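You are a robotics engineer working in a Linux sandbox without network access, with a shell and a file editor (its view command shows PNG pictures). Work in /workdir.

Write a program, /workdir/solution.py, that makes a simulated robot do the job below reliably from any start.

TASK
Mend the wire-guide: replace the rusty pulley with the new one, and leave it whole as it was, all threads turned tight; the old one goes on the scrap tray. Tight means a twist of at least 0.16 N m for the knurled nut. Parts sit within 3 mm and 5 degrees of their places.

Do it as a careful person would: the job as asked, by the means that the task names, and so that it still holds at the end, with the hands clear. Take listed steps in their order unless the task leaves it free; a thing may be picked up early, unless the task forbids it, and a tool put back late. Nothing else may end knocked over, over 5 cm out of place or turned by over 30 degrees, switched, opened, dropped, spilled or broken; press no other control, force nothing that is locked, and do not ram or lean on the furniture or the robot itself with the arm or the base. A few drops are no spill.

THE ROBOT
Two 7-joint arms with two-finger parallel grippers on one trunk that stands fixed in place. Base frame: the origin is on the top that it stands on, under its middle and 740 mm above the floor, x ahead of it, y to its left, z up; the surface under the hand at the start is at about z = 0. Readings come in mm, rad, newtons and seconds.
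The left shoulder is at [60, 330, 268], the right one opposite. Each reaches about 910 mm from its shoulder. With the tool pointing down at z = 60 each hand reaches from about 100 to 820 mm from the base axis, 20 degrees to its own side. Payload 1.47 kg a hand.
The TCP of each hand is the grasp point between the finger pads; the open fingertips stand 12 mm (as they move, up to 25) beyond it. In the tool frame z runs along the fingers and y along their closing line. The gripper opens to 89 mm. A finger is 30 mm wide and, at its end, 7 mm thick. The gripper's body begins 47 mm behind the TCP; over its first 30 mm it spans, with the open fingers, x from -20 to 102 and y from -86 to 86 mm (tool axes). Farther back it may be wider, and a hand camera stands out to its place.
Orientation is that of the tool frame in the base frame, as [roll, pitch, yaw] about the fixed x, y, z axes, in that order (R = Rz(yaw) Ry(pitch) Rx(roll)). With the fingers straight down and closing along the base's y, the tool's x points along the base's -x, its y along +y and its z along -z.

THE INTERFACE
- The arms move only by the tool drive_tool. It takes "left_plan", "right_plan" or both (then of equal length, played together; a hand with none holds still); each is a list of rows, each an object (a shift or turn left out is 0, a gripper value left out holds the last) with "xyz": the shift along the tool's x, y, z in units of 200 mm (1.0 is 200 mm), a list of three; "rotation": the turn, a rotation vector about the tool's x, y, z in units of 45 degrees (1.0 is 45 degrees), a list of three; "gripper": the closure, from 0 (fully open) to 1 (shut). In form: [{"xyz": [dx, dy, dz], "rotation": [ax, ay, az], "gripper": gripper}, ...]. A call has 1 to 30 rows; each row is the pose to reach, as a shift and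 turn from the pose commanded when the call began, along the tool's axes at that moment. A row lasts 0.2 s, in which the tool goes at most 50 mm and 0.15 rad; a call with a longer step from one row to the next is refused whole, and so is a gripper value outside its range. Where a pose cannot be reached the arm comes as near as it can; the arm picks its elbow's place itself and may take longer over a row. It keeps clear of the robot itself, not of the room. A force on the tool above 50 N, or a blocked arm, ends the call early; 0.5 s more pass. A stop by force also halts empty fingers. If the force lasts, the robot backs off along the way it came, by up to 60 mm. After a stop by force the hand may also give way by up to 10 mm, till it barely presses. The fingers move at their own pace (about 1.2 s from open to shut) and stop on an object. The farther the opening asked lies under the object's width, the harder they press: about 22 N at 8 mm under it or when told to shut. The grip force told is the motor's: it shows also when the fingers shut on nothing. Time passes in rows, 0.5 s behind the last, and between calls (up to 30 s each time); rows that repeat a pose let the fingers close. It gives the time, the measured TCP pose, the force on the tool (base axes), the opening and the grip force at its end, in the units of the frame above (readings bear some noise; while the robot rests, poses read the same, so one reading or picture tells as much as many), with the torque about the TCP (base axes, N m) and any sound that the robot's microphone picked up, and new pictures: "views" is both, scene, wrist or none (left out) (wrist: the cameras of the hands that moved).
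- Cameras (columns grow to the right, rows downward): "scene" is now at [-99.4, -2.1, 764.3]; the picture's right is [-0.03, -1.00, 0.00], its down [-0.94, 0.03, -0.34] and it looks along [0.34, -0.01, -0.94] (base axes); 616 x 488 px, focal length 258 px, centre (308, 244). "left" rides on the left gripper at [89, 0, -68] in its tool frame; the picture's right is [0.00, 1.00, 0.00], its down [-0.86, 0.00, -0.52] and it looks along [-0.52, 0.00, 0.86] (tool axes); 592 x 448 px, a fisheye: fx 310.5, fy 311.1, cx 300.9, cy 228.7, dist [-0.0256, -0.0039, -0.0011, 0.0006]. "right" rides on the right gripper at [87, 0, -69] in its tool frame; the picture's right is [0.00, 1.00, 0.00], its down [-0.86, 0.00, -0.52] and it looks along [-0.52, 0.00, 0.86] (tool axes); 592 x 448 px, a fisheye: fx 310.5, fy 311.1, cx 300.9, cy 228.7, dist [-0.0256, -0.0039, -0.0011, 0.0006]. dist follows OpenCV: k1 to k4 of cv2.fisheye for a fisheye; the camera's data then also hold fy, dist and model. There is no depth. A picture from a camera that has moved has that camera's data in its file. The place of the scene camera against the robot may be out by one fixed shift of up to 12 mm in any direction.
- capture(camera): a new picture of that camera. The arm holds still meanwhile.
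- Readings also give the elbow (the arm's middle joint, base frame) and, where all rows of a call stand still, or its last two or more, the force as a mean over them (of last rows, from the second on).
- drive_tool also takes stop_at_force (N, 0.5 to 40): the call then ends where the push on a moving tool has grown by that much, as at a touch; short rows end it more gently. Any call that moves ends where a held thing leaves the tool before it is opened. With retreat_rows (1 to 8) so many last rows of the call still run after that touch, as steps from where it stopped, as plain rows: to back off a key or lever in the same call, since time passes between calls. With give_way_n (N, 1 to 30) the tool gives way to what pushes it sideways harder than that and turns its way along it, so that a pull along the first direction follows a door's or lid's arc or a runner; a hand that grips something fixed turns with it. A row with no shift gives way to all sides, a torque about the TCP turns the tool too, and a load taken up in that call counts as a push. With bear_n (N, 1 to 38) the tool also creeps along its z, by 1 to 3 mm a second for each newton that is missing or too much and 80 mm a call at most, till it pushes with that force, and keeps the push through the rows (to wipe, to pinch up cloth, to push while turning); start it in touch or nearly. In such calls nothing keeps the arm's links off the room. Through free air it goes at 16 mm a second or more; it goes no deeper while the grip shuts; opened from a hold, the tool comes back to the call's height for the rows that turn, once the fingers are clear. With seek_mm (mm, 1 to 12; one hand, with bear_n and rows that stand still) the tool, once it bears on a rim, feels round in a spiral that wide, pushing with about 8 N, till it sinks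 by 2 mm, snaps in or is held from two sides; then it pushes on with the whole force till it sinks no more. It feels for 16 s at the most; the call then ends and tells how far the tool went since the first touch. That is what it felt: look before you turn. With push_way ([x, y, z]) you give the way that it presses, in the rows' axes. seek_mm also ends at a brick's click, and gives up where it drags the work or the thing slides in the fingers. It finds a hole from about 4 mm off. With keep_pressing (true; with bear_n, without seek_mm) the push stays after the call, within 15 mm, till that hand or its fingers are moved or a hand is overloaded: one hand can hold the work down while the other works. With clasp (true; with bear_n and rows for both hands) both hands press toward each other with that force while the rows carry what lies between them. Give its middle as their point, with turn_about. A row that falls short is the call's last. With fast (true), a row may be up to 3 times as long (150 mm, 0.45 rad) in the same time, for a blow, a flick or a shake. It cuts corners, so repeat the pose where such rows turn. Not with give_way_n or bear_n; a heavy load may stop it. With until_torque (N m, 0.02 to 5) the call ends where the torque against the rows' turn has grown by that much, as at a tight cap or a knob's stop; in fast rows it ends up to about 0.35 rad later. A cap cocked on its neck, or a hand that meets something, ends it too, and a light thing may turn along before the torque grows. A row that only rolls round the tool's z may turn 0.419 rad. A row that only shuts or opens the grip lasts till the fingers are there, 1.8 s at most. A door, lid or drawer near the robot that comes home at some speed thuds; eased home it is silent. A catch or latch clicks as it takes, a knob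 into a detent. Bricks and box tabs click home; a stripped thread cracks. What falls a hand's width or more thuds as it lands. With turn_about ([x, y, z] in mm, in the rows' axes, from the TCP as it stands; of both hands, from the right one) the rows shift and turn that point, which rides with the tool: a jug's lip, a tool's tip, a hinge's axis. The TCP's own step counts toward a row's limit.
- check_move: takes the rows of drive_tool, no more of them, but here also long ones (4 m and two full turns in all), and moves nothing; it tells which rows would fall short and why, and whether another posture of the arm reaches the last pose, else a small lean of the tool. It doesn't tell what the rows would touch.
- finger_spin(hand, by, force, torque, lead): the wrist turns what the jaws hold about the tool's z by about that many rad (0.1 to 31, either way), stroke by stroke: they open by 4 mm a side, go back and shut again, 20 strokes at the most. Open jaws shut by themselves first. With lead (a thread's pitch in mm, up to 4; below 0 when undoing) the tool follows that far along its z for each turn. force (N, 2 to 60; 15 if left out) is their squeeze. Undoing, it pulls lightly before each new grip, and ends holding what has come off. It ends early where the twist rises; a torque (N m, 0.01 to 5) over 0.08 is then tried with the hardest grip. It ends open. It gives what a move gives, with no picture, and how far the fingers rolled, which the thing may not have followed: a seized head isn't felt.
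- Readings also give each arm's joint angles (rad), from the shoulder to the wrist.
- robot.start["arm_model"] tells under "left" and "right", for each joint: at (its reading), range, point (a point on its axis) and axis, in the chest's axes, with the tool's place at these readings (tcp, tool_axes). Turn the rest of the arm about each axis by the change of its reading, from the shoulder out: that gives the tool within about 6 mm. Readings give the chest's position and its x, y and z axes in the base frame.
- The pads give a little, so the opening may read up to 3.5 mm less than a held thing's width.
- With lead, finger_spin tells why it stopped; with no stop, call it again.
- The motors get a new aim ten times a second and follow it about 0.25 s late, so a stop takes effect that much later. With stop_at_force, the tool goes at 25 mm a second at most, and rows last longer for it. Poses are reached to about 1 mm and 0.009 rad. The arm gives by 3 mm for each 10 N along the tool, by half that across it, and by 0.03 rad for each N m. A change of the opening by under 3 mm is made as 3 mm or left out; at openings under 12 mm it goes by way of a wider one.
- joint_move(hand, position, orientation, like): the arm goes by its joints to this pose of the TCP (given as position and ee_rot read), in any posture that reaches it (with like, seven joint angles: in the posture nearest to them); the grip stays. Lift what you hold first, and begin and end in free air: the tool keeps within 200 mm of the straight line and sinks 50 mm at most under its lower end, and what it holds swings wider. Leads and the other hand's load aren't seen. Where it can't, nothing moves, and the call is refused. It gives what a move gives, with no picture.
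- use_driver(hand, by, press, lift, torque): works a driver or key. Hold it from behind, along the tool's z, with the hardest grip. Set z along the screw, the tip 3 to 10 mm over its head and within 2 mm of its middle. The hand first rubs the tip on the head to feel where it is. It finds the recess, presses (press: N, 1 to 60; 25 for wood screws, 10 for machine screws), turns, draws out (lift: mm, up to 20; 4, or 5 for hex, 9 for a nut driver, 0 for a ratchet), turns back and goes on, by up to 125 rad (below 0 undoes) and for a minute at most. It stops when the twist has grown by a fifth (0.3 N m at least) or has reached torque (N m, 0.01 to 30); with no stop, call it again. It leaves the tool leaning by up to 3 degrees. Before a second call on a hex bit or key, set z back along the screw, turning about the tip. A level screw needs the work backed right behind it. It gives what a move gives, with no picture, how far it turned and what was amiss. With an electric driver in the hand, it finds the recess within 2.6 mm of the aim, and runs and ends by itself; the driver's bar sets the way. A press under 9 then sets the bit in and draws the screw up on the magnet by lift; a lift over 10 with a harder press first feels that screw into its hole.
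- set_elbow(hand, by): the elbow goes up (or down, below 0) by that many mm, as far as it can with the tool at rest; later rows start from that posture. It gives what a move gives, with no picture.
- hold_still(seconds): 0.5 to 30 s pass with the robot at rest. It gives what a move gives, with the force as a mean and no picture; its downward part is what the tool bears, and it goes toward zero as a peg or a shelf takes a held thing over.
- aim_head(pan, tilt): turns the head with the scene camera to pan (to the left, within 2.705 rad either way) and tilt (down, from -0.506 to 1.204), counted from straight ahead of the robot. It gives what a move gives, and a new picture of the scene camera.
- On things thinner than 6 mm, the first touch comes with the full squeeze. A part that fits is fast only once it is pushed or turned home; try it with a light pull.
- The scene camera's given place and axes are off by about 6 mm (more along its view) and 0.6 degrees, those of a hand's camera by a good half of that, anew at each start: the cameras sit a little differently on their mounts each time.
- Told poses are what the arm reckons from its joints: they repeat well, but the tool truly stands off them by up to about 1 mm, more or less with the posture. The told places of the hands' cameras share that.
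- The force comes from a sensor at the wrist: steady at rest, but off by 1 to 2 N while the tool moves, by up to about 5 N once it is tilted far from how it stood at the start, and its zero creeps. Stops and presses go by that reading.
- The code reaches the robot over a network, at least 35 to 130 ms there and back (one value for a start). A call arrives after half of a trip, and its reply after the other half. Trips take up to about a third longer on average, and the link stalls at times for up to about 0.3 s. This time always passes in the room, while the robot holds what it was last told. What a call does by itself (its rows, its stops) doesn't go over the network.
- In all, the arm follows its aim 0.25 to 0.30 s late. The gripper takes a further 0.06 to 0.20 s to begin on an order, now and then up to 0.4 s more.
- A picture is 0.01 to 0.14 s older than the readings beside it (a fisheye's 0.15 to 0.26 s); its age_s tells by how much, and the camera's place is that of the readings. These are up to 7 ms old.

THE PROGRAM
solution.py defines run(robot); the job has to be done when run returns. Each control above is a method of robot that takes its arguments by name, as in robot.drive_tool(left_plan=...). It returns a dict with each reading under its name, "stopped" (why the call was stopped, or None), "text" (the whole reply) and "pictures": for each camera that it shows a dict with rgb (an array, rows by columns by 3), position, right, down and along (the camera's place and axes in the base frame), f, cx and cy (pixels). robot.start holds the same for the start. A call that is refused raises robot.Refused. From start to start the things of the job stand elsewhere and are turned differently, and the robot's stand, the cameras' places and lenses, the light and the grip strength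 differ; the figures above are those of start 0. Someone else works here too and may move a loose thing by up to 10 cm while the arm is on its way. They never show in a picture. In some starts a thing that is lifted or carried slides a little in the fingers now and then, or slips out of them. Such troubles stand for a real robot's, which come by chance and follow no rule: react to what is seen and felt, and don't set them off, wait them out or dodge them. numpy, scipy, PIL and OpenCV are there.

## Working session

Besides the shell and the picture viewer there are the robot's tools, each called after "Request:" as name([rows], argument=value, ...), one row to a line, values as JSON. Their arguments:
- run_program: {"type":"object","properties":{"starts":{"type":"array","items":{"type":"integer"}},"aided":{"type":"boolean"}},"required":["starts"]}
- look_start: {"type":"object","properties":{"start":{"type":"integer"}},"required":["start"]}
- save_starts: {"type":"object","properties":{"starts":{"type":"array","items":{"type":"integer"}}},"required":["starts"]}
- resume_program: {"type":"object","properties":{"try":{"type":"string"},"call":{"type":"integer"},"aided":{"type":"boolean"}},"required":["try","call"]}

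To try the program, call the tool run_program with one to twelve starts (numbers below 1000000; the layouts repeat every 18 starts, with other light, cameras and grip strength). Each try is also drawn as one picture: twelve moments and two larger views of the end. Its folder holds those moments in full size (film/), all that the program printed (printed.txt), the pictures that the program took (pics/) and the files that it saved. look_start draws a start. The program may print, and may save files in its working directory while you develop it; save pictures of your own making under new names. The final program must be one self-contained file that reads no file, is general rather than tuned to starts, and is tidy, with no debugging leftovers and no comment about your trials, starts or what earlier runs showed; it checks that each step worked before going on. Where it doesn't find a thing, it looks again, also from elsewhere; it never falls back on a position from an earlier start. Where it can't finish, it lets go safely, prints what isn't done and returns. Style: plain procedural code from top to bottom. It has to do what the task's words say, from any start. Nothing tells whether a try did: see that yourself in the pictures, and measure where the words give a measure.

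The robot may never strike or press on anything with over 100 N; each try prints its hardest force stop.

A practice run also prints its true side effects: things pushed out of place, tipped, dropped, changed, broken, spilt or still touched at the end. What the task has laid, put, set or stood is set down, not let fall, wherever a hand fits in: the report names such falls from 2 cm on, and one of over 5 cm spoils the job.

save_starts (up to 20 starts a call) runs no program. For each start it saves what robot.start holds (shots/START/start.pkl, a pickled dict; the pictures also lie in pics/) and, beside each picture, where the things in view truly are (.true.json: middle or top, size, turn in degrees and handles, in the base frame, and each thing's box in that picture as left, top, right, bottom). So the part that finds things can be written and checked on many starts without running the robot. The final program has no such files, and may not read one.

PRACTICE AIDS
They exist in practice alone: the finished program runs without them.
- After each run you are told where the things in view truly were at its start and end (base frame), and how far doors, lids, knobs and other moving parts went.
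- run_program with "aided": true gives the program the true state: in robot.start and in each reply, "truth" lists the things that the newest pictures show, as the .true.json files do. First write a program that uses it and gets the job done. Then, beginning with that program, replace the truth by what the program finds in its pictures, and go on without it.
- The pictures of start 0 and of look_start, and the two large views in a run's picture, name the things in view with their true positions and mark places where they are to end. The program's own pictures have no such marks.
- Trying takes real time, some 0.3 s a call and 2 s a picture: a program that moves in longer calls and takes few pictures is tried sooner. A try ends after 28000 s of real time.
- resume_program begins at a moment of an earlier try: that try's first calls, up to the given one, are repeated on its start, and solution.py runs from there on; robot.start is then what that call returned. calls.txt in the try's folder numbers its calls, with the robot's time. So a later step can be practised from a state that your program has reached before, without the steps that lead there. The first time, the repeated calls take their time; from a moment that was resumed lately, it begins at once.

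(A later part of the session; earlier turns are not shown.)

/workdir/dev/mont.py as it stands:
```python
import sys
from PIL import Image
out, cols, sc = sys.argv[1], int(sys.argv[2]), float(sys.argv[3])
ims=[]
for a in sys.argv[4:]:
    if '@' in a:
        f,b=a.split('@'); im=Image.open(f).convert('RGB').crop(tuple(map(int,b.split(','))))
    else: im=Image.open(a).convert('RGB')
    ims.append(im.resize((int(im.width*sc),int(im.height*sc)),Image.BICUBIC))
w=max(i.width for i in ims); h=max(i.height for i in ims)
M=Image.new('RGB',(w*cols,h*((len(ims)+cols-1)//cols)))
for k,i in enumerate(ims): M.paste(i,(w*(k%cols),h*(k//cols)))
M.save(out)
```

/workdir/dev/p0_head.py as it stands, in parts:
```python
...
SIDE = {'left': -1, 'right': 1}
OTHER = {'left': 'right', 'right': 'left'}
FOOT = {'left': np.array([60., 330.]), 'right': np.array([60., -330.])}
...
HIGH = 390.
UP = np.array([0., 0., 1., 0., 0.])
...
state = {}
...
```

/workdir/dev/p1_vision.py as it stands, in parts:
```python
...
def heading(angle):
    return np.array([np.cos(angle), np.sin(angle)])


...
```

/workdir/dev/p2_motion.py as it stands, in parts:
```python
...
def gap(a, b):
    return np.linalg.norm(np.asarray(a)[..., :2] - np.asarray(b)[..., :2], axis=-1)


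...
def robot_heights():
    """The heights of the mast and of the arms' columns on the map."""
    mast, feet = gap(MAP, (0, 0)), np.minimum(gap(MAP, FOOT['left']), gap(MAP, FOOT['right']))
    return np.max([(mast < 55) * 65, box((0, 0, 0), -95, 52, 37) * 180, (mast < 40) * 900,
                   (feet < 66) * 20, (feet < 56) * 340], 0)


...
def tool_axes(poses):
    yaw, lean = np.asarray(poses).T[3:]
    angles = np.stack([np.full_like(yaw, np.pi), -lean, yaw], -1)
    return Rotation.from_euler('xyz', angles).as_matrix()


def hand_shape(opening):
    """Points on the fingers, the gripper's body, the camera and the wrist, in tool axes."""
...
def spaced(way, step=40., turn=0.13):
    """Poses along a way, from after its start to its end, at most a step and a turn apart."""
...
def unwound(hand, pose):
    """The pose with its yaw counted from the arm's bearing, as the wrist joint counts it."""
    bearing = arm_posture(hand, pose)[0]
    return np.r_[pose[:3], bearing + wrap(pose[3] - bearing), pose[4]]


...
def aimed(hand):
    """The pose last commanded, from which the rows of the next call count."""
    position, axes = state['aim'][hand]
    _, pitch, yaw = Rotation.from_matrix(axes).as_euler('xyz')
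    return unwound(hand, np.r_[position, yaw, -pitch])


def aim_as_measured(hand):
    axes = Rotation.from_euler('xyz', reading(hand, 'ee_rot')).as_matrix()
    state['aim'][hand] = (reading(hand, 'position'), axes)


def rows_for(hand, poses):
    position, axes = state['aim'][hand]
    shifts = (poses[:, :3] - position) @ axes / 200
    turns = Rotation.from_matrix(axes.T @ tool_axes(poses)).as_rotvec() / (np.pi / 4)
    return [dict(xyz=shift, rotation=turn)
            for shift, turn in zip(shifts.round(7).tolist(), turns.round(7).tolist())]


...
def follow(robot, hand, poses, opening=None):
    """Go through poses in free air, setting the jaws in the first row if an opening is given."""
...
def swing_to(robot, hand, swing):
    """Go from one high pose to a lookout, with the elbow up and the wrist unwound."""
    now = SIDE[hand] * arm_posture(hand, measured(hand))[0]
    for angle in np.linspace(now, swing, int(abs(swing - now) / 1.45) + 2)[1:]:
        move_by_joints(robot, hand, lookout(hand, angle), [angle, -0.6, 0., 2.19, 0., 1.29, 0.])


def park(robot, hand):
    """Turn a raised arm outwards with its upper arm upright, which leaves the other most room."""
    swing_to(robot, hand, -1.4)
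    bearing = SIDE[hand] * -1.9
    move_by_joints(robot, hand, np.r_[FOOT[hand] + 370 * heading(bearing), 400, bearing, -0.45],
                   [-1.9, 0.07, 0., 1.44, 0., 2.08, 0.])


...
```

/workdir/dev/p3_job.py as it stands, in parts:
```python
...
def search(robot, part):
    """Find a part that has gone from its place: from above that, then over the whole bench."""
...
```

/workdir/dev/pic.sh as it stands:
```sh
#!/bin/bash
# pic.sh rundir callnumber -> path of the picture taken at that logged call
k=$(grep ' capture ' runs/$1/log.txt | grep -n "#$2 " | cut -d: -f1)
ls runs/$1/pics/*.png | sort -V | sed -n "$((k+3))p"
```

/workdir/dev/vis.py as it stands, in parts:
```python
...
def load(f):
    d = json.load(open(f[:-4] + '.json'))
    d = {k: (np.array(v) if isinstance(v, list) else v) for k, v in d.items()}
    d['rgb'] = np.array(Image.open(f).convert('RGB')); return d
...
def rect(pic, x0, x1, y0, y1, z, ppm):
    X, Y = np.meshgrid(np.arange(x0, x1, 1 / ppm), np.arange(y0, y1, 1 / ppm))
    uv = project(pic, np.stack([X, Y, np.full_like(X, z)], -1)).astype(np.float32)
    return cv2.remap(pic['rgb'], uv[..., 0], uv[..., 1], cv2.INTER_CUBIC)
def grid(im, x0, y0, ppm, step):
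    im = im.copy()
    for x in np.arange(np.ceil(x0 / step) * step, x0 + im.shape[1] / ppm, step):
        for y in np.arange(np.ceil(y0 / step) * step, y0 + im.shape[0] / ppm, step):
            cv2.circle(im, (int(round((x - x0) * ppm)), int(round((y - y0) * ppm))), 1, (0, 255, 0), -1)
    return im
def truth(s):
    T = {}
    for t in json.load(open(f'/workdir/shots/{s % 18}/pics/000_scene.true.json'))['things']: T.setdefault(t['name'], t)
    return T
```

View /workdir/start0/pics/000_scene.png

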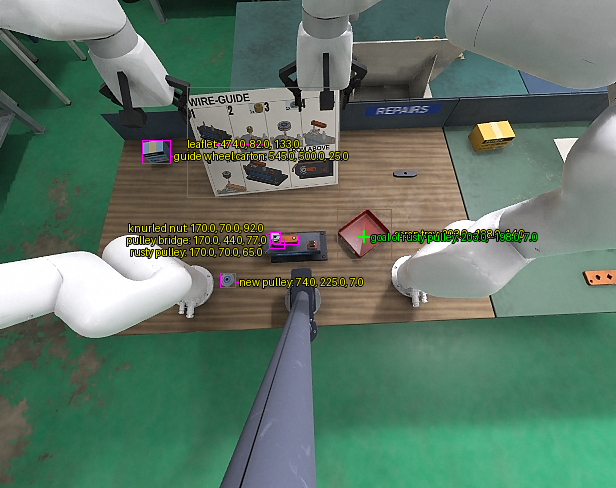

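View /workdir/runs/015_start3/film.png

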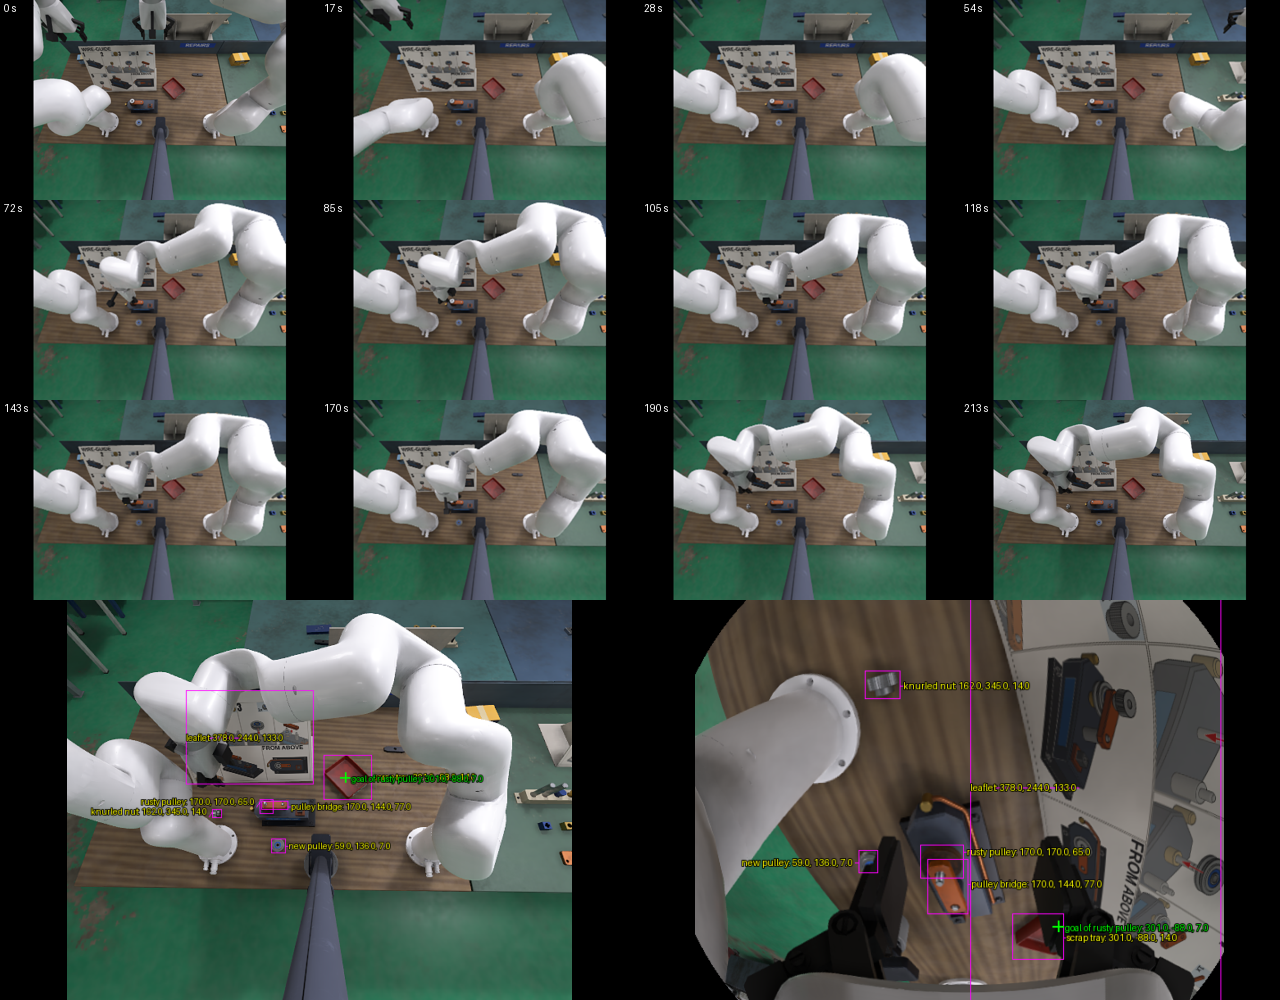

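```bash
cd /workdir; sed -n 85,135p runs/015_start3/log.txt | cut -c1-220; for s in 1 9; do grep -n -B6 -A3 "left the tool" runs/015_start$s/log.txt | cut -c1-220; done;  grep -l "left the tool" runs/*/log.txt
```

```text
  #83 170.5 drive r 8  [170.2, 169.8, 117.3] [0.002, -3.089] F [-2.7, 1.1, 1.1] M 0.01 w 26.8 27.8 J [ 0.8  0.6 -0.2 -1.7] 
  #84 171.5 drive r 2  [170.0, 169.5, 119.5] [0.001, -3.096] F [-2.4, 1.8, -1.4] M -0.01 w 26.8 28.1 J [ 0.8  0.6 -0.2 -1.7] 
  #86 capture right new[59,136,7]-135/0 bridge[170,144,77]-90/0 nut[170,170,102]78/0 rusty[170,170,65]-90/0 tray[301,-88,14]-49/0
      fp nut 108.7 14 0.75 [173.   169.93   0.  ]
    seen_in_hand right -> -3.0185887660376967
  #87 173.9 drive r 2 stop20 [171.4, 169.1, 131.4] [0.005, -3.098] F [-0.5, 0.2, -0.1] M -0.01 w 26.8 27.8 J [ 0.8  0.6 -0.2 -1.7] 
lay_aside right right
  #88 check right row 13: the arm would meet the other arm; short by 6.0 mm and 0.052 ra
  #89 check right row 12: the arm would meet the other arm; short by 8.0 mm and 0.105 ra
  #90 check right row 13: the arm would meet the other arm; short by 13.0 mm and 0.175 r
  #91 check right row 10: the arm would meet the other arm; short by 5.0 mm and 0.052 ra
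  #92 check right row 10: the arm would meet the other arm; short by 5.0 mm and 0.052 ra
  #93 check right row 13: the arm would meet the other arm; short by 11.0 mm and 0.087 r
  #94 check right row 19: the arm would meet the other arm; short by 9.0 mm and 0.052 ra
  #95 check right row 19: the arm would meet the other arm; short by 10.0 mm and 0.052 r
  #96 check right row 20: the arm would meet the other arm; short by 12.0 mm and 0.07 ra
  #97 check right row 13: the arm would meet the other arm; short by 11.0 mm and 4.363 r
  #98 check right row 14: the arm would meet the other arm; short by 13.0 mm and 4.73 ra
  #99 check right row 14: the arm would meet the other arm; short by 14.0 mm and 4.765 r
  #100 check right row 13: the arm would meet the other arm; short by 35.0 mm and 4.939 r
  #101 check right row 13: the arm would meet the other arm; short by 12.0 mm and 0.087 r
  #102 check right row 13: the arm would meet the other arm; short by 22.0 mm and 0.14 ra
  #103 check right row 5: the arm would meet the other arm; short by 34.0 mm and 0.122 ra
  #104 check right row 5: the arm would meet the other arm; short by 34.0 mm and 0.122 ra
  #105 check right row 7: the arm would meet the other arm; short by 35.0 mm and 0.035 ra
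  #106 check right row 9: the arm would meet the other arm; short by 9.0 mm and 0.157 rad
  #107 check right row 9: the arm would meet the other arm; short by 10.0 mm and 0.175 ra
  #109 180.5 drive r 18  [222.1, 266.6, 92.4] [0.0, 1.311] F [-0.2, 0.1, 0.0] M 0.0 w 12.0 0.0 J [ 1.1  0.3 -0.2  0.1] the held thing left the tool; cmd is now the measured one heard=thud
TROUBLE in lay_aside the nut slipped out of the fingers
TROUBLE in take_off the nut slipped out of the fingers
let_go
  #110 181.9 drive r 1  [222.3, 266.7, 92.6] [-0.002, 1.311] F [-0.3, 0.0, 0.2] M -0.01 w 22.0 0.0 J [ 1.1  0.3 -0.2  0.1] 
  #111 184.4 drive r 5 stop25 [221.9, 266.6, 137.5] [-0.002, 1.311] F [0.0, 0.0, 0.3] M -0.01 w 22.0 0.1 J [ 1.1  0.3 -0.2  0.1] 
take_off nut
pick nut right
search nut
  #113 186.0 drive r 4  [221.7, 266.0, 198.0] [-0.002, 1.311] F [-0.1, 0.1, 0.2] M 0.0 w 60.0 0.1 J [ 1.1  0.3 -0.2  0.1] 
  #115 capture right new[59,136,7]-135/0 bridge[170,144,77]-90/0 nut[162,345,14]175/90 rusty[170,170,65]-90/0 tray[301,-88,14]-49/0
      fp nut 108.7 200 0.29 [331.15 300.02   0.  ]
      fp nut 19.0 200 0.26 [ 64.15 164.82   0.  ]
      fp nut 65.0 200 0.26 [189.15  87.22   0.  ]
      fp nut 101.0 200 0.24 [179.55 235.02   0.  ]
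    sight nut 200 -> 0.26 [ 64.15 164.82   0.     0.  ]
  #116 check right row 2: the arm would meet the other arm; short by 0.0 mm and 0.052 rad
  #117 check right row 2: the arm would meet the other arm; short by 0.0 mm and 0.052 rad
  #118 check right row 2: the arm would meet the other arm; short by 0.0 mm and 0.052 rad
  #119 check right row 3: the arm would meet the other arm; short by 0.0 mm and 0.157 rad
  #120 check right row 3: the arm would meet the other arm; short by 0.0 mm and 0.157 rad
  #121 check right row 3: the arm would meet the other arm; short by 0.0 mm and 0.157 rad
  #122 check right row 2: the arm would meet the other arm; short by 0.0 mm and 0.052 rad
  #123 check right row 2: the arm would meet the other arm; short by 0.0 mm and 0.052 rad
196-  #167 276.1 drive l 2 stop6 [495.1, 76.6, 27.1] [0.0, -0.522] F [-0.2, 0.0, 0.1] M 0.01 w 34.4 0.1 J [ 0.4  0.1 -0.1  0.1] 
197-  #168 277.5 drive l 1  [495.1, 76.6, 27.2] [0.0, -0.522] F [-0.6, 0.2, 0.6] M 0.01 w 22.0 28.2 J [ 0.4  0.1 -0.1  0.1] 
198-  #170 capture left new[380,-20,65]151/0 bridge[495,77,5]150/0 nut[494,-1,10]-165/0 rusty[401,326,11]167/0 tray[399,328,14]-130/0
199-      fp bridge 10.0 14 0.70 [495.23  76.67   2.61]
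200-    seen_in_hand left -> 0.07761618899064156
201-  #171 280.1 drive l 2 stop20 [494.5, 76.6, 39.6] [0.0, -0.522] F [-0.2, 0.1, -1.3] M 0.0 w 22.0 27.9 J [ 0.4  0.2 -0.1  0.1] 
202:  #173 281.8 drive l 13  [483.1, 68.7, 142.3] [0.003, -0.64] F [-0.1, -0.2, 0.2] M 0.0 w 6.9 0.1 J [ 0.4  0.2 -0.1 -0. ] the held thing left the tool; cmd is now the measured one
203-TROUBLE in put_on the bridge slipped out of the fingers
204-let_go
205-  #174 283.2 drive l 1  [483.0, 68.9, 141.8] [0.005, -0.639] F [-0.2, 0.1, 0.0] M 0.0 w 16.8 0.1 J [ 0.4  0.2 -0.1 -0. ] 
113-    seen_in_hand right -> -0.5112312931848517
114-  #105 200.2 drive r 3 stop20 [170.7, 145.3, 127.1] [-0.003, 1.58] F [0.0, -0.2, -1.3] M 0.0 w 22.1 27.8 J [ 1.   0.4 -0.1 -0.2] 
115-lay_aside right right
116-  #106 check right row 6: the arm would meet the other arm; short by 6.0 mm and 0.017 rad
117-  #107 check right row 6: the arm would meet the other arm; short by 6.0 mm and 0.017 rad
118-  #108 check right row 7: the arm would meet the other arm; short by 5.0 mm and 0.0 rad; 
119:  #110 203.1 drive r 7  [223.8, 282.0, 72.7] [-0.007, 1.571] F [0.3, 0.0, -0.1] M 0.0 w 6.7 0.1 J [ 1.1  0.3 -0.2 -0.1] the held thing left the tool; cmd is now the measured one
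120-TROUBLE in lay_aside the bridge slipped out of the fingers
121-TROUBLE in take_off the bridge slipped out of the fingers
122-let_go
runs/013_start1/log.txt
runs/015_start1/log.txt
runs/015_start15/log.txt
runs/015_start3/log.txt
runs/015_start9/log.txt
```

```bash
cd /workdir; p=$(dev/pic.sh 015_start3 115); q=$(dev/pic.sh 015_start3 51);  r=$(dev/pic.sh 015_start3 48); echo $p; python3 dev/mont.py /tmp/m.png 2 1.3 $p $q $r $(dev/pic.sh 015_start3 86); cat runs/015_start3/printed.txt | cut -c1-200 | head -20; python3 -c "
import json
for t in json.load(open('shots/3/pics/000_scene.true.json'))['things']: print(t)"
```

```text
runs/015_start3/pics/140_right.png
Could not take the nut off: the nut slipped out of the fingers
Could not take the nut off: the right hand has no clear way up
Could not take the nut off: the right hand has no clear way up
Could not take the nut off: the right hand has no clear way up
Could not take the nut off: the right hand has no clear way up
Could not raise the hand: the right hand has no clear way up
Not done: take the nut off; take the bridge off; put the rusty pulley on the tray; put the new pulley on; put the bridge back; screw the nut on tight
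calls 286 t 206.9 cpu 14 elbow 469.1 fmax 5
{'name': 'new pulley', 'centre': [59.0, 136.0, 7.0], 'size': [42.0, 42.0, 14.0], 'yaw': -135.0, 'tilt': 0, 'foot_top_z': [0.0, 14.0], 'box': [249, 291, 266, 308]}
{'name': 'pulley bridge', 'centre': [170.0, 144.0, 77.0], 'size': [76.0, 22.0, 10.0], 'yaw': -90.0, 'tilt': 0, 'foot_top_z': [72.0, 82.0], 'box': [239, 245, 269, 255]}
{'name': 'knurled nut', 'centre': [170.0, 170.0, 92.0], 'size': [28.0, 28.0, 19.0], 'yaw': -90.0, 'tilt': 0, 'foot_top_z': [82.0, 101.0], 'box': [235, 241, 247, 253]}
{'name': 'rusty pulley', 'centre': [170.0, 170.0, 65.0], 'size': [42.0, 42.0, 14.0], 'yaw': -90.0, 'tilt': 0, 'foot_top_z': [58.0, 72.0], 'box': [235, 243, 251, 260]}
{'name': 'scrap tray', 'centre': [301.0, -88.0, 14.0], 'size': [110.0, 130.0, 28.0], 'yaw': -49.0, 'tilt': 0, 'foot_top_z': [0.0, 28.0], 'box': [313, 189, 371, 243]}
{'name': 'leaflet', 'centre': [376.0, 244.0, 133.0], 'size': [420.0, 193.0, 265.0], 'yaw': -88.0, 'tilt': 0, 'foot_top_z': [0.0, 265.0], 'box': [109, 109, 300, 224]}
{'name': 'guide wheel carton', 'centre': [545.0, 600.0, 25.0], 'size': [70.0, 50.0, 50.0], 'yaw': -82.0, 'tilt': 0, 'foot_top_z': [0.0, 50.0], 'box': [106, 132, 126, 156]}
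```

View /tmp/m.png

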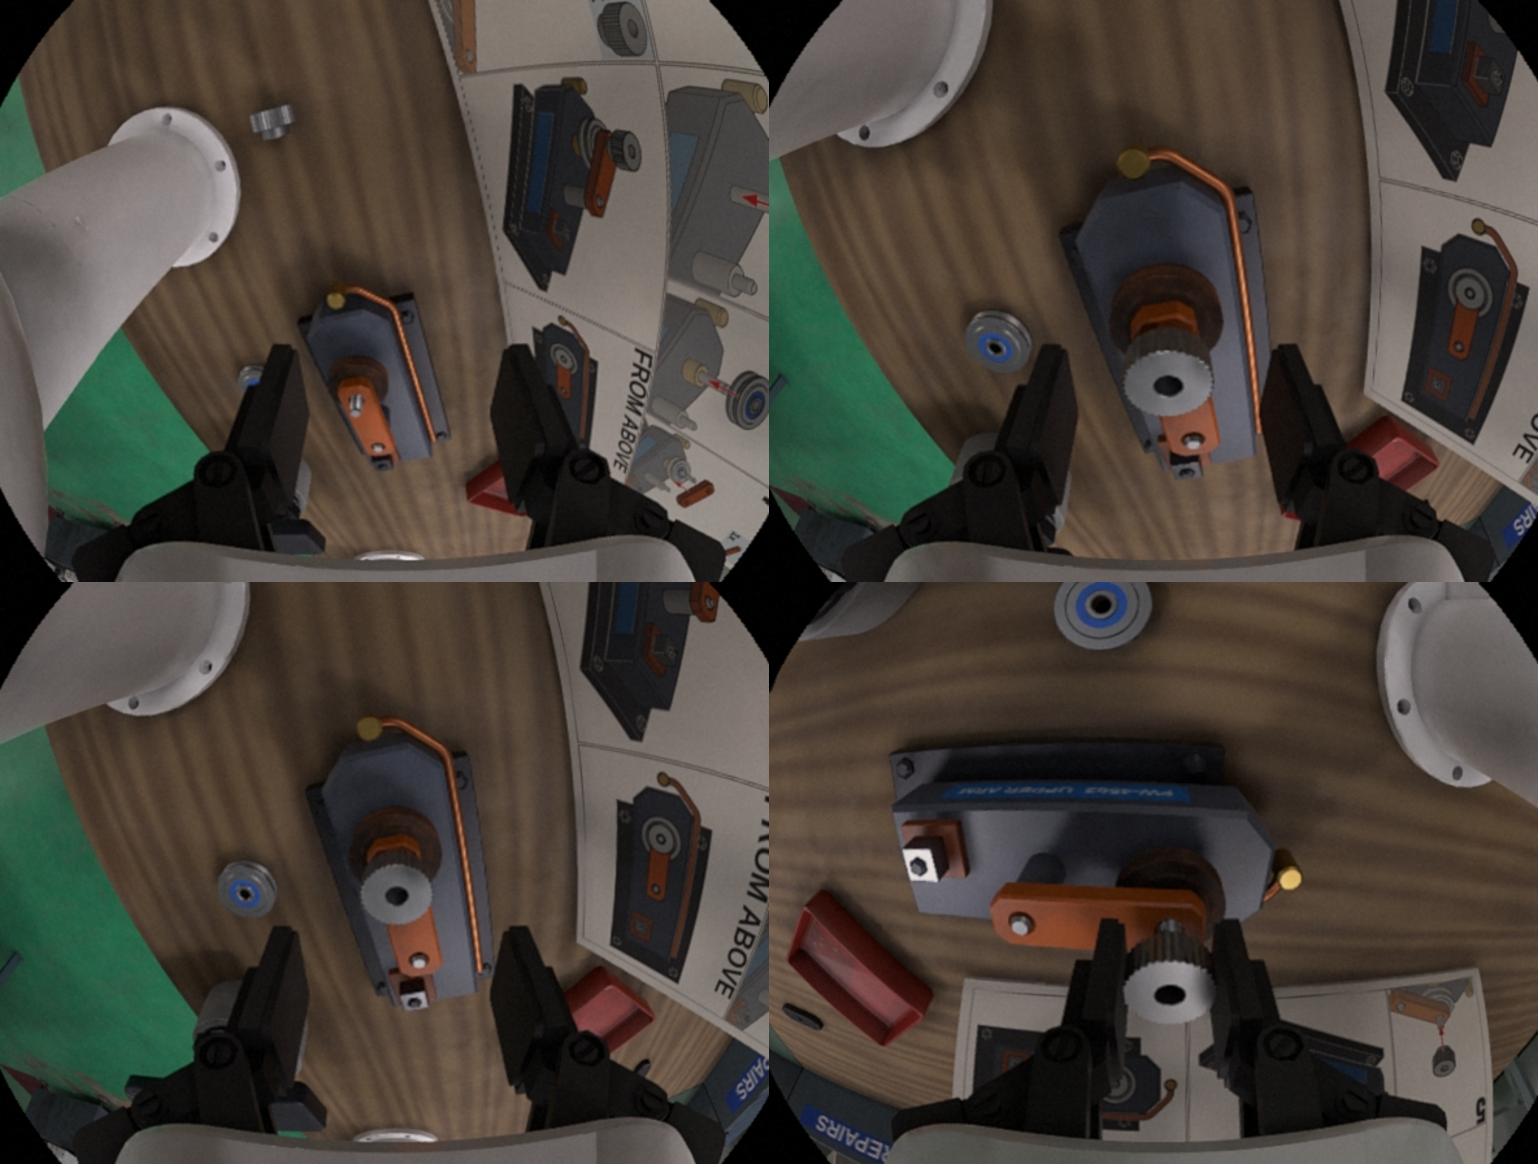

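```bash
cd /workdir
cat dev/build.sh; cat > dev/exp.sh <<'E'
#!/bin/bash
cd /workdir; cat dev/p0_head.py dev/p1_vision.py dev/p2_motion.py dev/p3_job.py dev/x_$1.py dev/p9_debug.py > solution.py
E
chmod +x dev/exp.sh
cat > dev/x_keepout.py <<'E'


def run(robot):
    import re, pickle
    state.clear()
    state.update(reply=robot.start, aim={}, mount={}, at={}, held=None, active=None, leaflet=None, lost=set(), robot=robot_heights())
    for hand in SIDE:
        aim_as_measured(hand)
        follow(robot, hand, spaced([aimed(hand), aimed(hand) + (HIGH - aimed(hand)[2]) * UP]))
    for hand in SIDE: swing_to(robot, hand, -1.4)
    for hand in SIDE: park(robot, hand)
    out = []
    for hand in SIDE:
        s = SIDE[hand]
        swing_to(robot, hand, 0.9)
        for b in (0.3, -0.2, -0.7, -1.15, -1.5):
            for z in (30, 110, 200):
                for tw in (-2, -1, 0, 1, 2):
                    poses = [unwound(hand, np.r_[FOOT[OTHER[hand]] + r * heading(s * b), z, s * (1.3 + tw), 0]) for r in np.arange(230, 59, -10)]
                    first = np.r_[260, s * 100, z, poses[0][3], 0]
                    way = np.vstack([np.linspace(aimed(hand), first, 6)[1:], np.linspace(first, poses[0], 5)[1:-1], poses])
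                    t = robot.check_move(**{f'{hand}_plan': rows_for(hand, way)})['text']
                    out.append((hand, b, z, tw, way, t))
        park(robot, hand)
    pickle.dump(out, open('keep.pkl', 'wb'))
    pickle.dump(robot.start['arm_model'], open('model.pkl', 'wb'))
E
dev/exp.sh keepout
```

```text
#!/bin/sh
# build.sh [final]
cd /workdir
cat dev/p0_head.py dev/p1_vision.py dev/p2_motion.py dev/p3_job.py > solution.py
[ "$1" = final ] || cat dev/p9_debug.py >> solution.py
python3 -c "import solution" && wc -l solution.py
```

Request:
run_program(starts=[1], aided=true)

```text
start 1: the program ran to its end; ended at 56 s after 170 calls; force stops 0; side effects: none; picture: runs/016_start1/film.png
truly, at the start (base frame, mm): new pulley middle [459.0, -135.0, 7.0], turned -164.0 degrees; pulley bridge middle [380.0, 6.0, 77.0], turned 90.0 degrees; knurled nut middle [380.0, -20.0, 92.0], turned 90.0 degrees; rusty pulley middle [380.0, -20.0, 65.0], turned 90.0 degrees; scrap tray middle [399.0, 328.0, 14.0], turned -130.0 degrees; leaflet middle [203.0, -9.0, 133.0], turned 93.0 degrees
truly, at the end (base frame, mm): new pulley middle [459.0, -135.0, 7.0], turned -164.0 degrees; pulley bridge middle [380.0, 6.0, 77.0], turned 90.0 degrees; knurled nut middle [380.0, -20.0, 92.0], turned 90.0 degrees; rusty pulley middle [380.0, -20.0, 65.0], turned 90.0 degrees; scrap tray middle [399.0, 328.0, 14.0], turned -130.0 degrees; screw carton middle [5.0, 740.0, 30.0], turned 95.0 degrees; guide wheel carton middle [5.0, -450.0, 25.0], turned 98.0 degrees
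calls 170 t 56.4 cpu 0 elbow 539.8 fmax 1
```

```bash
cd /workdir; cat > dev/lib.py <<'E'
import pickle, re, sys, glob, time
for f in ('p0_head','p1_vision','p2_motion','p3_job'): exec(compile(open(f'/workdir/dev/{f}.py').read(), f, 'exec'))
np.set_printoptions(precision=2, suppress=True, linewidth=200)
E
cat > /tmp/k.py <<'E'
exec(open('dev/lib.py').read())
out=pickle.load(open('runs/016_start1/keep.pkl','rb'))
print(out[0][-1][:900]); print(out[37][-1][:300], '...', out[37][-1][-400:])
last=None
for hand,b,z,tw,way,t in out:
    m=re.search(r'row (\d+): ([^;]*)',t)
    if (hand,b,z)!=last: print(); print(hand,b,z,end=': '); last=(hand,b,z)
    if not m: print('ok',end=' | '); continue
    p=way[int(m.group(1))-1]
    print(int(gap(p,FOOT[OTHER[hand]])), m.group(2)[-12:],end=' | ')
E
python3 /tmp/k.py
```

```text
left hand would fall short: row 9, 10, 11, 12, 13, 14, 15, 16, 17, 18, 19, 20, 21, 22, 23, 24, 25, 26 (row 9: the arm is stretched; short by 36.0 mm and 0.0 rad; no clear posture reaches the last pose from here)
left hand would fall short: row 19, 20, 21, 22, 23, 24, 25, 26 (row 19: the arm would meet the other arm; short by 12.0 mm and 0.0 rad; no clear posture reaches the last pose from here) ... left hand would fall short: row 19, 20, 21, 22, 23, 24, 25, 26 (row 19: the arm would meet the other arm; short by 12.0 mm and 0.0 rad; no clear posture reaches the last pose from here)

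left 0.3 30: 229 is stretched | 229 is stretched | 229 is stretched | 229 is stretched | 229 is stretched | 
left 0.3 110: 229 is stretched | 229 is stretched | 229 is stretched | 229 is stretched | 229 is stretched | 
left 0.3 200: 229 is stretched | 229 is stretched | 214 he other arm | 214 he other arm | 214 he other arm | 
left -0.2 30: 149 he other arm | 149 he other arm | 160 robot's body | 149 he other arm | 160 robot's body | 
left -0.2 110: 160 he other arm | 160 he other arm | 170 he other arm | 149 he other arm | 160 he other arm | 
left -0.2 200: 170 he other arm | 160 he other arm | 200 he other arm | 219 he other arm | 180 he other arm | 
left -0.7 30: 120 robot's body | 139 robot's body | 139 robot's body | 170 robot's body | 130 robot's body | 
left -0.7 110: 120 he other arm | 130 he other arm | 130 he other arm | 170 he other arm | 120 he other arm | 
left -0.7 200: 130 he other arm | 160 he other arm | 150 he other arm | 180 he other arm | 160 he other arm | 
left -1.15 30: 110 robot's body | 150 robot's body | 130 robot's body | 160 robot's body | 150 robot's body | 
left -1.15 110: 119 he other arm | 150 he other arm | 110 he other arm | 160 he other arm | 140 robot's body | 
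left -1.15 200: 119 he other arm | 140 he other arm | 150 he other arm | 170 he other arm | 140 he other arm | 
left -1.5 30: 120 robot's body | 140 robot's body | 160 robot's body | 130 robot's body | 140 robot's body | 
left -1.5 110: 99 he other arm | 140 robot's body | 160 he other arm | 110 he other arm | 150 he other arm | 
left -1.5 200: 110 he other arm | 150 he other arm | 150 he other arm | 140 he other arm | 150 he other arm | 
right 0.3 30: 229 is stretched | 229 is stretched | 229 is stretched | 229 is stretched | 229 is stretched | 
right 0.3 110: 229 is stretched | 229 is stretched | 229 is stretched | 229 is stretched | 229 is stretched | 
right 0.3 200: 229 is stretched | 229 is stretched | 214 he other arm | 214 he other arm | 214 he other arm | 
right -0.2 30: 149 he other arm | 149 he other arm | 160 robot's body | 149 he other arm | 160 robot's body | 
right -0.2 110: 160 he other arm | 160 he other arm | 170 he other arm | 149 he other arm | 160 he other arm | 
right -0.2 200: 170 he other arm | 160 he other arm | 200 he other arm | 210 he other arm | 180 he other arm | 
right -0.7 30: 120 robot's body | 139 robot's body | 139 robot's body | 170 robot's body | 130 robot's body | 
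right -0.7 110: 120 he other arm | 130 he other arm | 130 he other arm | 170 he other arm | 120 he other arm | 
right -0.7 200: 130 he other arm | 160 he other arm | 150 he other arm | 180 he other arm | 160 he other arm | 
right -1.15 30: 110 robot's body | 150 robot's body | 119 robot's body | 160 robot's body | 150 robot's body | 
right -1.15 110: 119 he other arm | 150 he other arm | 110 he other arm | 170 he other arm | 140 robot's body | 
right -1.15 200: 119 he other arm | 140 he other arm | 150 he other arm | 170 he other arm | 140 he other arm | 
right -1.5 30: 120 robot's body | 140 robot's body | 160 robot's body | 130 robot's body | 140 robot's body | 
right -1.5 110: 99 he other arm | 140 robot's body | 160 he other arm | 120 he other arm | 150 he other arm | 
right -1.5 200: 110 he other arm | 150 he other arm | 150 he other arm | 140 he other arm | 150 he other arm | 
```

```bash
cd /workdir; cat > /tmp/k.py <<'E'
exec(open('dev/lib.py').read())
out=pickle.load(open('runs/016_start1/keep.pkl','rb'))
last=None
for hand,b,z,tw,way,t in out:
    if hand=='left': continue
    m=re.search(r'row (\d+): ([^;]*)',t)
    if (hand,b,z)!=last: print(); print(hand,b,z,end=': '); last=(hand,b,z)
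    p=way[int(m.group(1))-1]
    pts=p[:3]+hand_shape(88)@tool_axes(p).T
    print(int(gap(pts,FOOT['left']).min()), int(gap(pts,FOOT['left']+45*heading(0.33)).min()), m.group(2)[-4:],end=' | ')
print()
print(pickle.load(open('runs/016_start1/model.pkl','rb'))['left'])
E
python3 /tmp/k.py | cut -c1-1500; python3 - <<'E'
import sys; sys.path.insert(0,'/workdir/dev')
from vis import truth
for s in range(18):
    T=truth(s); print(s, *[f"{k[:6]}{[int(c) for c in T[k]['centre'][:2]]}{int(T[k]['yaw'])}" for k in ('knurled nut','new pulley','scrap tray','leaflet') if k in T])
E
```

```text
right 0.3 30: 154 111 ched | 184 140 ched | 154 110 ched | 147 103 ched | 115 71 ched | 
right 0.3 110: 154 111 ched | 184 140 ched | 154 110 ched | 147 103 ched | 115 71 ched | 
right 0.3 200: 154 111 ched | 184 140 ched | 128 86  arm | 130 86  arm | 99 57  arm | 
right -0.2 30: 105 70  arm | 105 69  arm | 73 36 body | 60 18  arm | 45 33 body | 
right -0.2 110: 115 79  arm | 115 79  arm | 83 46  arm | 60 18  arm | 45 33  arm | 
right -0.2 200: 125 89  arm | 115 79  arm | 113 76  arm | 110 66  arm | 65 42  arm | 
right -0.7 30: 75 60 body | 69 37 body | 60 60 body | 56 40 body | 68 33 body | 
right -0.7 110: 75 60  arm | 60 27  arm | 51 51  arm | 56 40  arm | 61 23  arm | 
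right -0.7 200: 85 69  arm | 87 57  arm | 69 69  arm | 66 50  arm | 91 62  arm | 
right -1.15 30: 65 61 body | 63 65 body | 46 11 body | 44 64 body | 63 66 body | 
right -1.15 110: 75 71  arm | 63 65  arm | 40 3  arm | 54 70  arm | 54 57 body | 
right -1.15 200: 75 71  arm | 53 56  arm | 65 40  arm | 54 70  arm | 54 57  arm | 
right -1.5 30: 69 60 body | 53 81 body | 45 65 body | 49 79 body | 53 74 body | 
right -1.5 110: 56 40  arm | 53 81 body | 45 65  arm | 43 69  arm | 63 83  arm | 
right -1.5 200: 62 50  arm | 63 89  arm | 35 56  arm | 55 89  arm | 63 83  arm | 
{'at': [1.08699, -0.53913, -0.41626, 2.06909, -0.20874, 1.57324, -2.41833], 'range': [[-3.05433, 3.05433], [-2.02458, 2.05949], [-3.05433, 3.05433], [-0.05236, 3.15905], [-3.05433, 3.05433], [-1.65806, 3.10669], [-3.05433, 3.05433]], 'point': [[60.0, 330.0, 0.0], [60.0, 330.0, 0.0], [-10.0, 463.2, 251.5], [28.0, 436.6, 276.1], [295.1, 221.9, 352.7], [295.1, 221.9, 352.7], [352.0, 171.5, 255.7]], 'axis': [[0.0, 0.0, -1.0], [0.8852, 0.4652, 0.0], [0.2388, -0.4545, -0.8582], [0.6482, 0.7326, -0.2076], [-0.7492, 0.6623, -0.0022], [0.6623, 0.7492, -0.0004], [0.0005, 0.0001, 1.0]], 'slides': [False, False, False, False, False, False, False], 'tcp': [352.0, 171.5, 105.9], 'tool_axes': [[-1.0, 0.0006, 0.0005], [0.0006, 1.0, -0.0001], [-0.0005, -0.0001, -1.0]]}
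0 knurle[170, 70]-90 new pu[74, 225]178 scrap [203, -198]-145 leafle[474, 82]-86
1 knurle[380, -20]90 new pu[459, -135]-164 scrap [399, 328]-130 leafle[203, -9]93
2 knurle[120, 70]-90 new pu[197, 252]9 scrap [177, -170]121 leafle[407, 115]-99
3 knurle[170, 170]-90 new pu[59, 136]-135 scrap [301, -88]-49 leafle[376, 244]-88
4 knurle[170, -30]-90 new pu[91, 210]-124 scrap [268, -331]11 leafle[418, 15]-94
5 knurle[170, 70]-90 new pu[261, 227]148 scrap [193, -172]36 leafle[441, 74]-97
6 knurle[170, 70]-90 new pu[224, 117]76 scrap [50, -144]85 leafle[475, 116]-85
7 knurle[170, 70]-90 new pu[135, 166]85 scrap [75, -155]-110 leafle[431, 184]-98
8 knurle[170, 170]-90 new pu[274, 150]87 scrap [164, -157]7 leafle[474, 164]-80
9 knurle[170, 170]-90 new pu[99, 128]11 scrap [136, -108]32 leafle[458, 64]-93
10 knurle[170, 70]-90 new pu[240, 132]145 scrap [296, -255]92 leafle[455, 57]-91
11 knurle[170, 70]-90 new pu[121, 221]171 scrap [282, -186]130 leafle[414, 153]-103
12 knurle[170, 170]-90 new pu[162, 360]-85 scrap [158, -142]21 leafle[468, 165]-93
13 knurle[170, 170]-90 new pu[199, 379]108 scrap [145, -88]-64 leafle[499, 110]-88
14 knurle[170, -130]-90 new pu[83, 69]48 scrap [119, -497]11 leafle[459, -216]-94
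15 knurle[170, 70]-90 new pu[92, 49]70 scrap [69, -159]-163 leafle[382, 69]-103
16 knurle[170, 70]-90 new pu[-3, 221]5 scrap [151, -183]-46 leafle[490, -14]-88
17 knurle[170, -30]-90 new pu[90, 210]129 scrap [223, -367]-27 leafle[394, -31]-75
```

```bash
cd /workdir; python3 dev/mont.py /tmp/m.png 3 0.9 runs/015_start{1,2,3,9,12,14,15,16,17}/map.png
```

```text
(no output)
```

View /tmp/m.png

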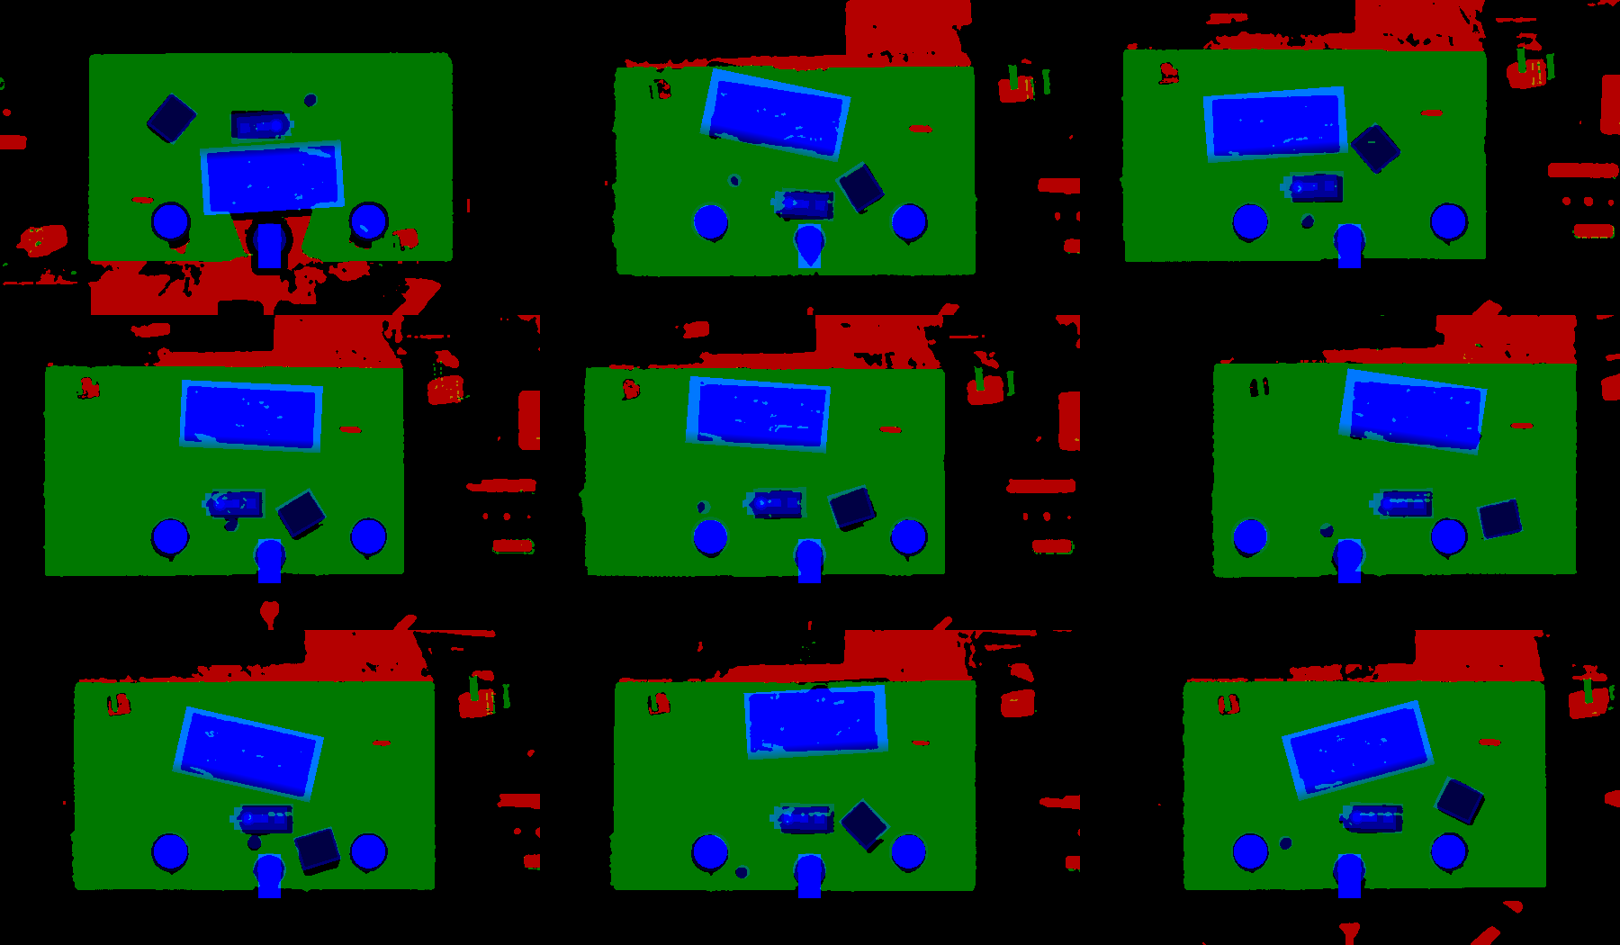

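```bash
cd /workdir; python3 - <<'E'
import sys; sys.path.insert(0,'dev')
from vis import *
p=load('runs/015_start3/pics/140_right.png'); print(p['position'])
im=grid(rect(p,132,192,315,375,14,10),132,315,10,5)
Image.fromarray(np.clip(im*1.6,0,255).astype(np.uint8)).save('/tmp/m.png')
E
grep -B5 -A12 "left the tool" runs/015_start15/log.txt | cut -c1-170 | grep -v " fp "
```

```text
[243.9 349.8 266.4]
  #158 capture right new[92,49,7]70/0 bridge[170,240,5]-165/0 nut[224,181,10]1/0 rusty[69,-160,11]-88/0 tray[69,-159,14]-163/0
    sight new pulley 20 -> 0.78 [92.42 48.55  0.    0.  ]
  #159 269.0 drive r 1  [90.8, 54.9, 58.0] [0.599, 1.831] F [0.1, 0.7, -1.8] M -0.01 w 54.0 0.1 J [ 1.3  0.3 -0.3 -0.1] 
  #160 270.8 drive r 3 stop6 [89.7, 54.8, 38.3] [0.597, 1.833] F [-0.6, 0.8, -1.0] M -0.04 w 54.0 0.1 J [ 1.3  0.3 -0.3 -0. ] TOUCH; cmd now lies
  #161 273.5 drive r 1  [89.5, 55.9, 40.5] [0.593, 1.833] F [0.8, 0.9, 0.0] M -0.06 w 26.5 0.1 J [ 1.3  0.3 -0.3 -0.1] the held thing left the tool; cmd is now the measur
TROUBLE in pick the fingers missed the new pulley
TROUBLE in put_on the fingers missed the new pulley
let_go
  #162 274.8 drive r 1  [89.5, 55.9, 40.5] [0.593, 1.833] F [0.6, 0.4, -0.8] M -0.05 w 36.3 0.0 J [ 1.3  0.3 -0.3 -0.1] 
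  #163 277.3 drive r 5 stop25 [89.3, 56.0, 85.4] [0.593, 1.831] F [0.2, 0.6, -1.5] M -0.04 w 36.3 0.1 J [ 1.2  0.4 -0.3 -0.1] 
put_on new pulley
pick new pulley right
  #165 280.5 drive r 11  [93.1, 49.9, 93.3] [0.15, 0.789] F [0.4, 0.3, -0.1] M 0.0 w 54.4 0.1 J [1.1 0.3 0.1 0.6] 
locate right new pulley
  #167 capture right new[85,45,7]76/0 bridge[170,240,5]-165/0 nut[224,181,10]1/0 rusty[69,-160,11]-88/0 tray[69,-159,14]-163/0
```

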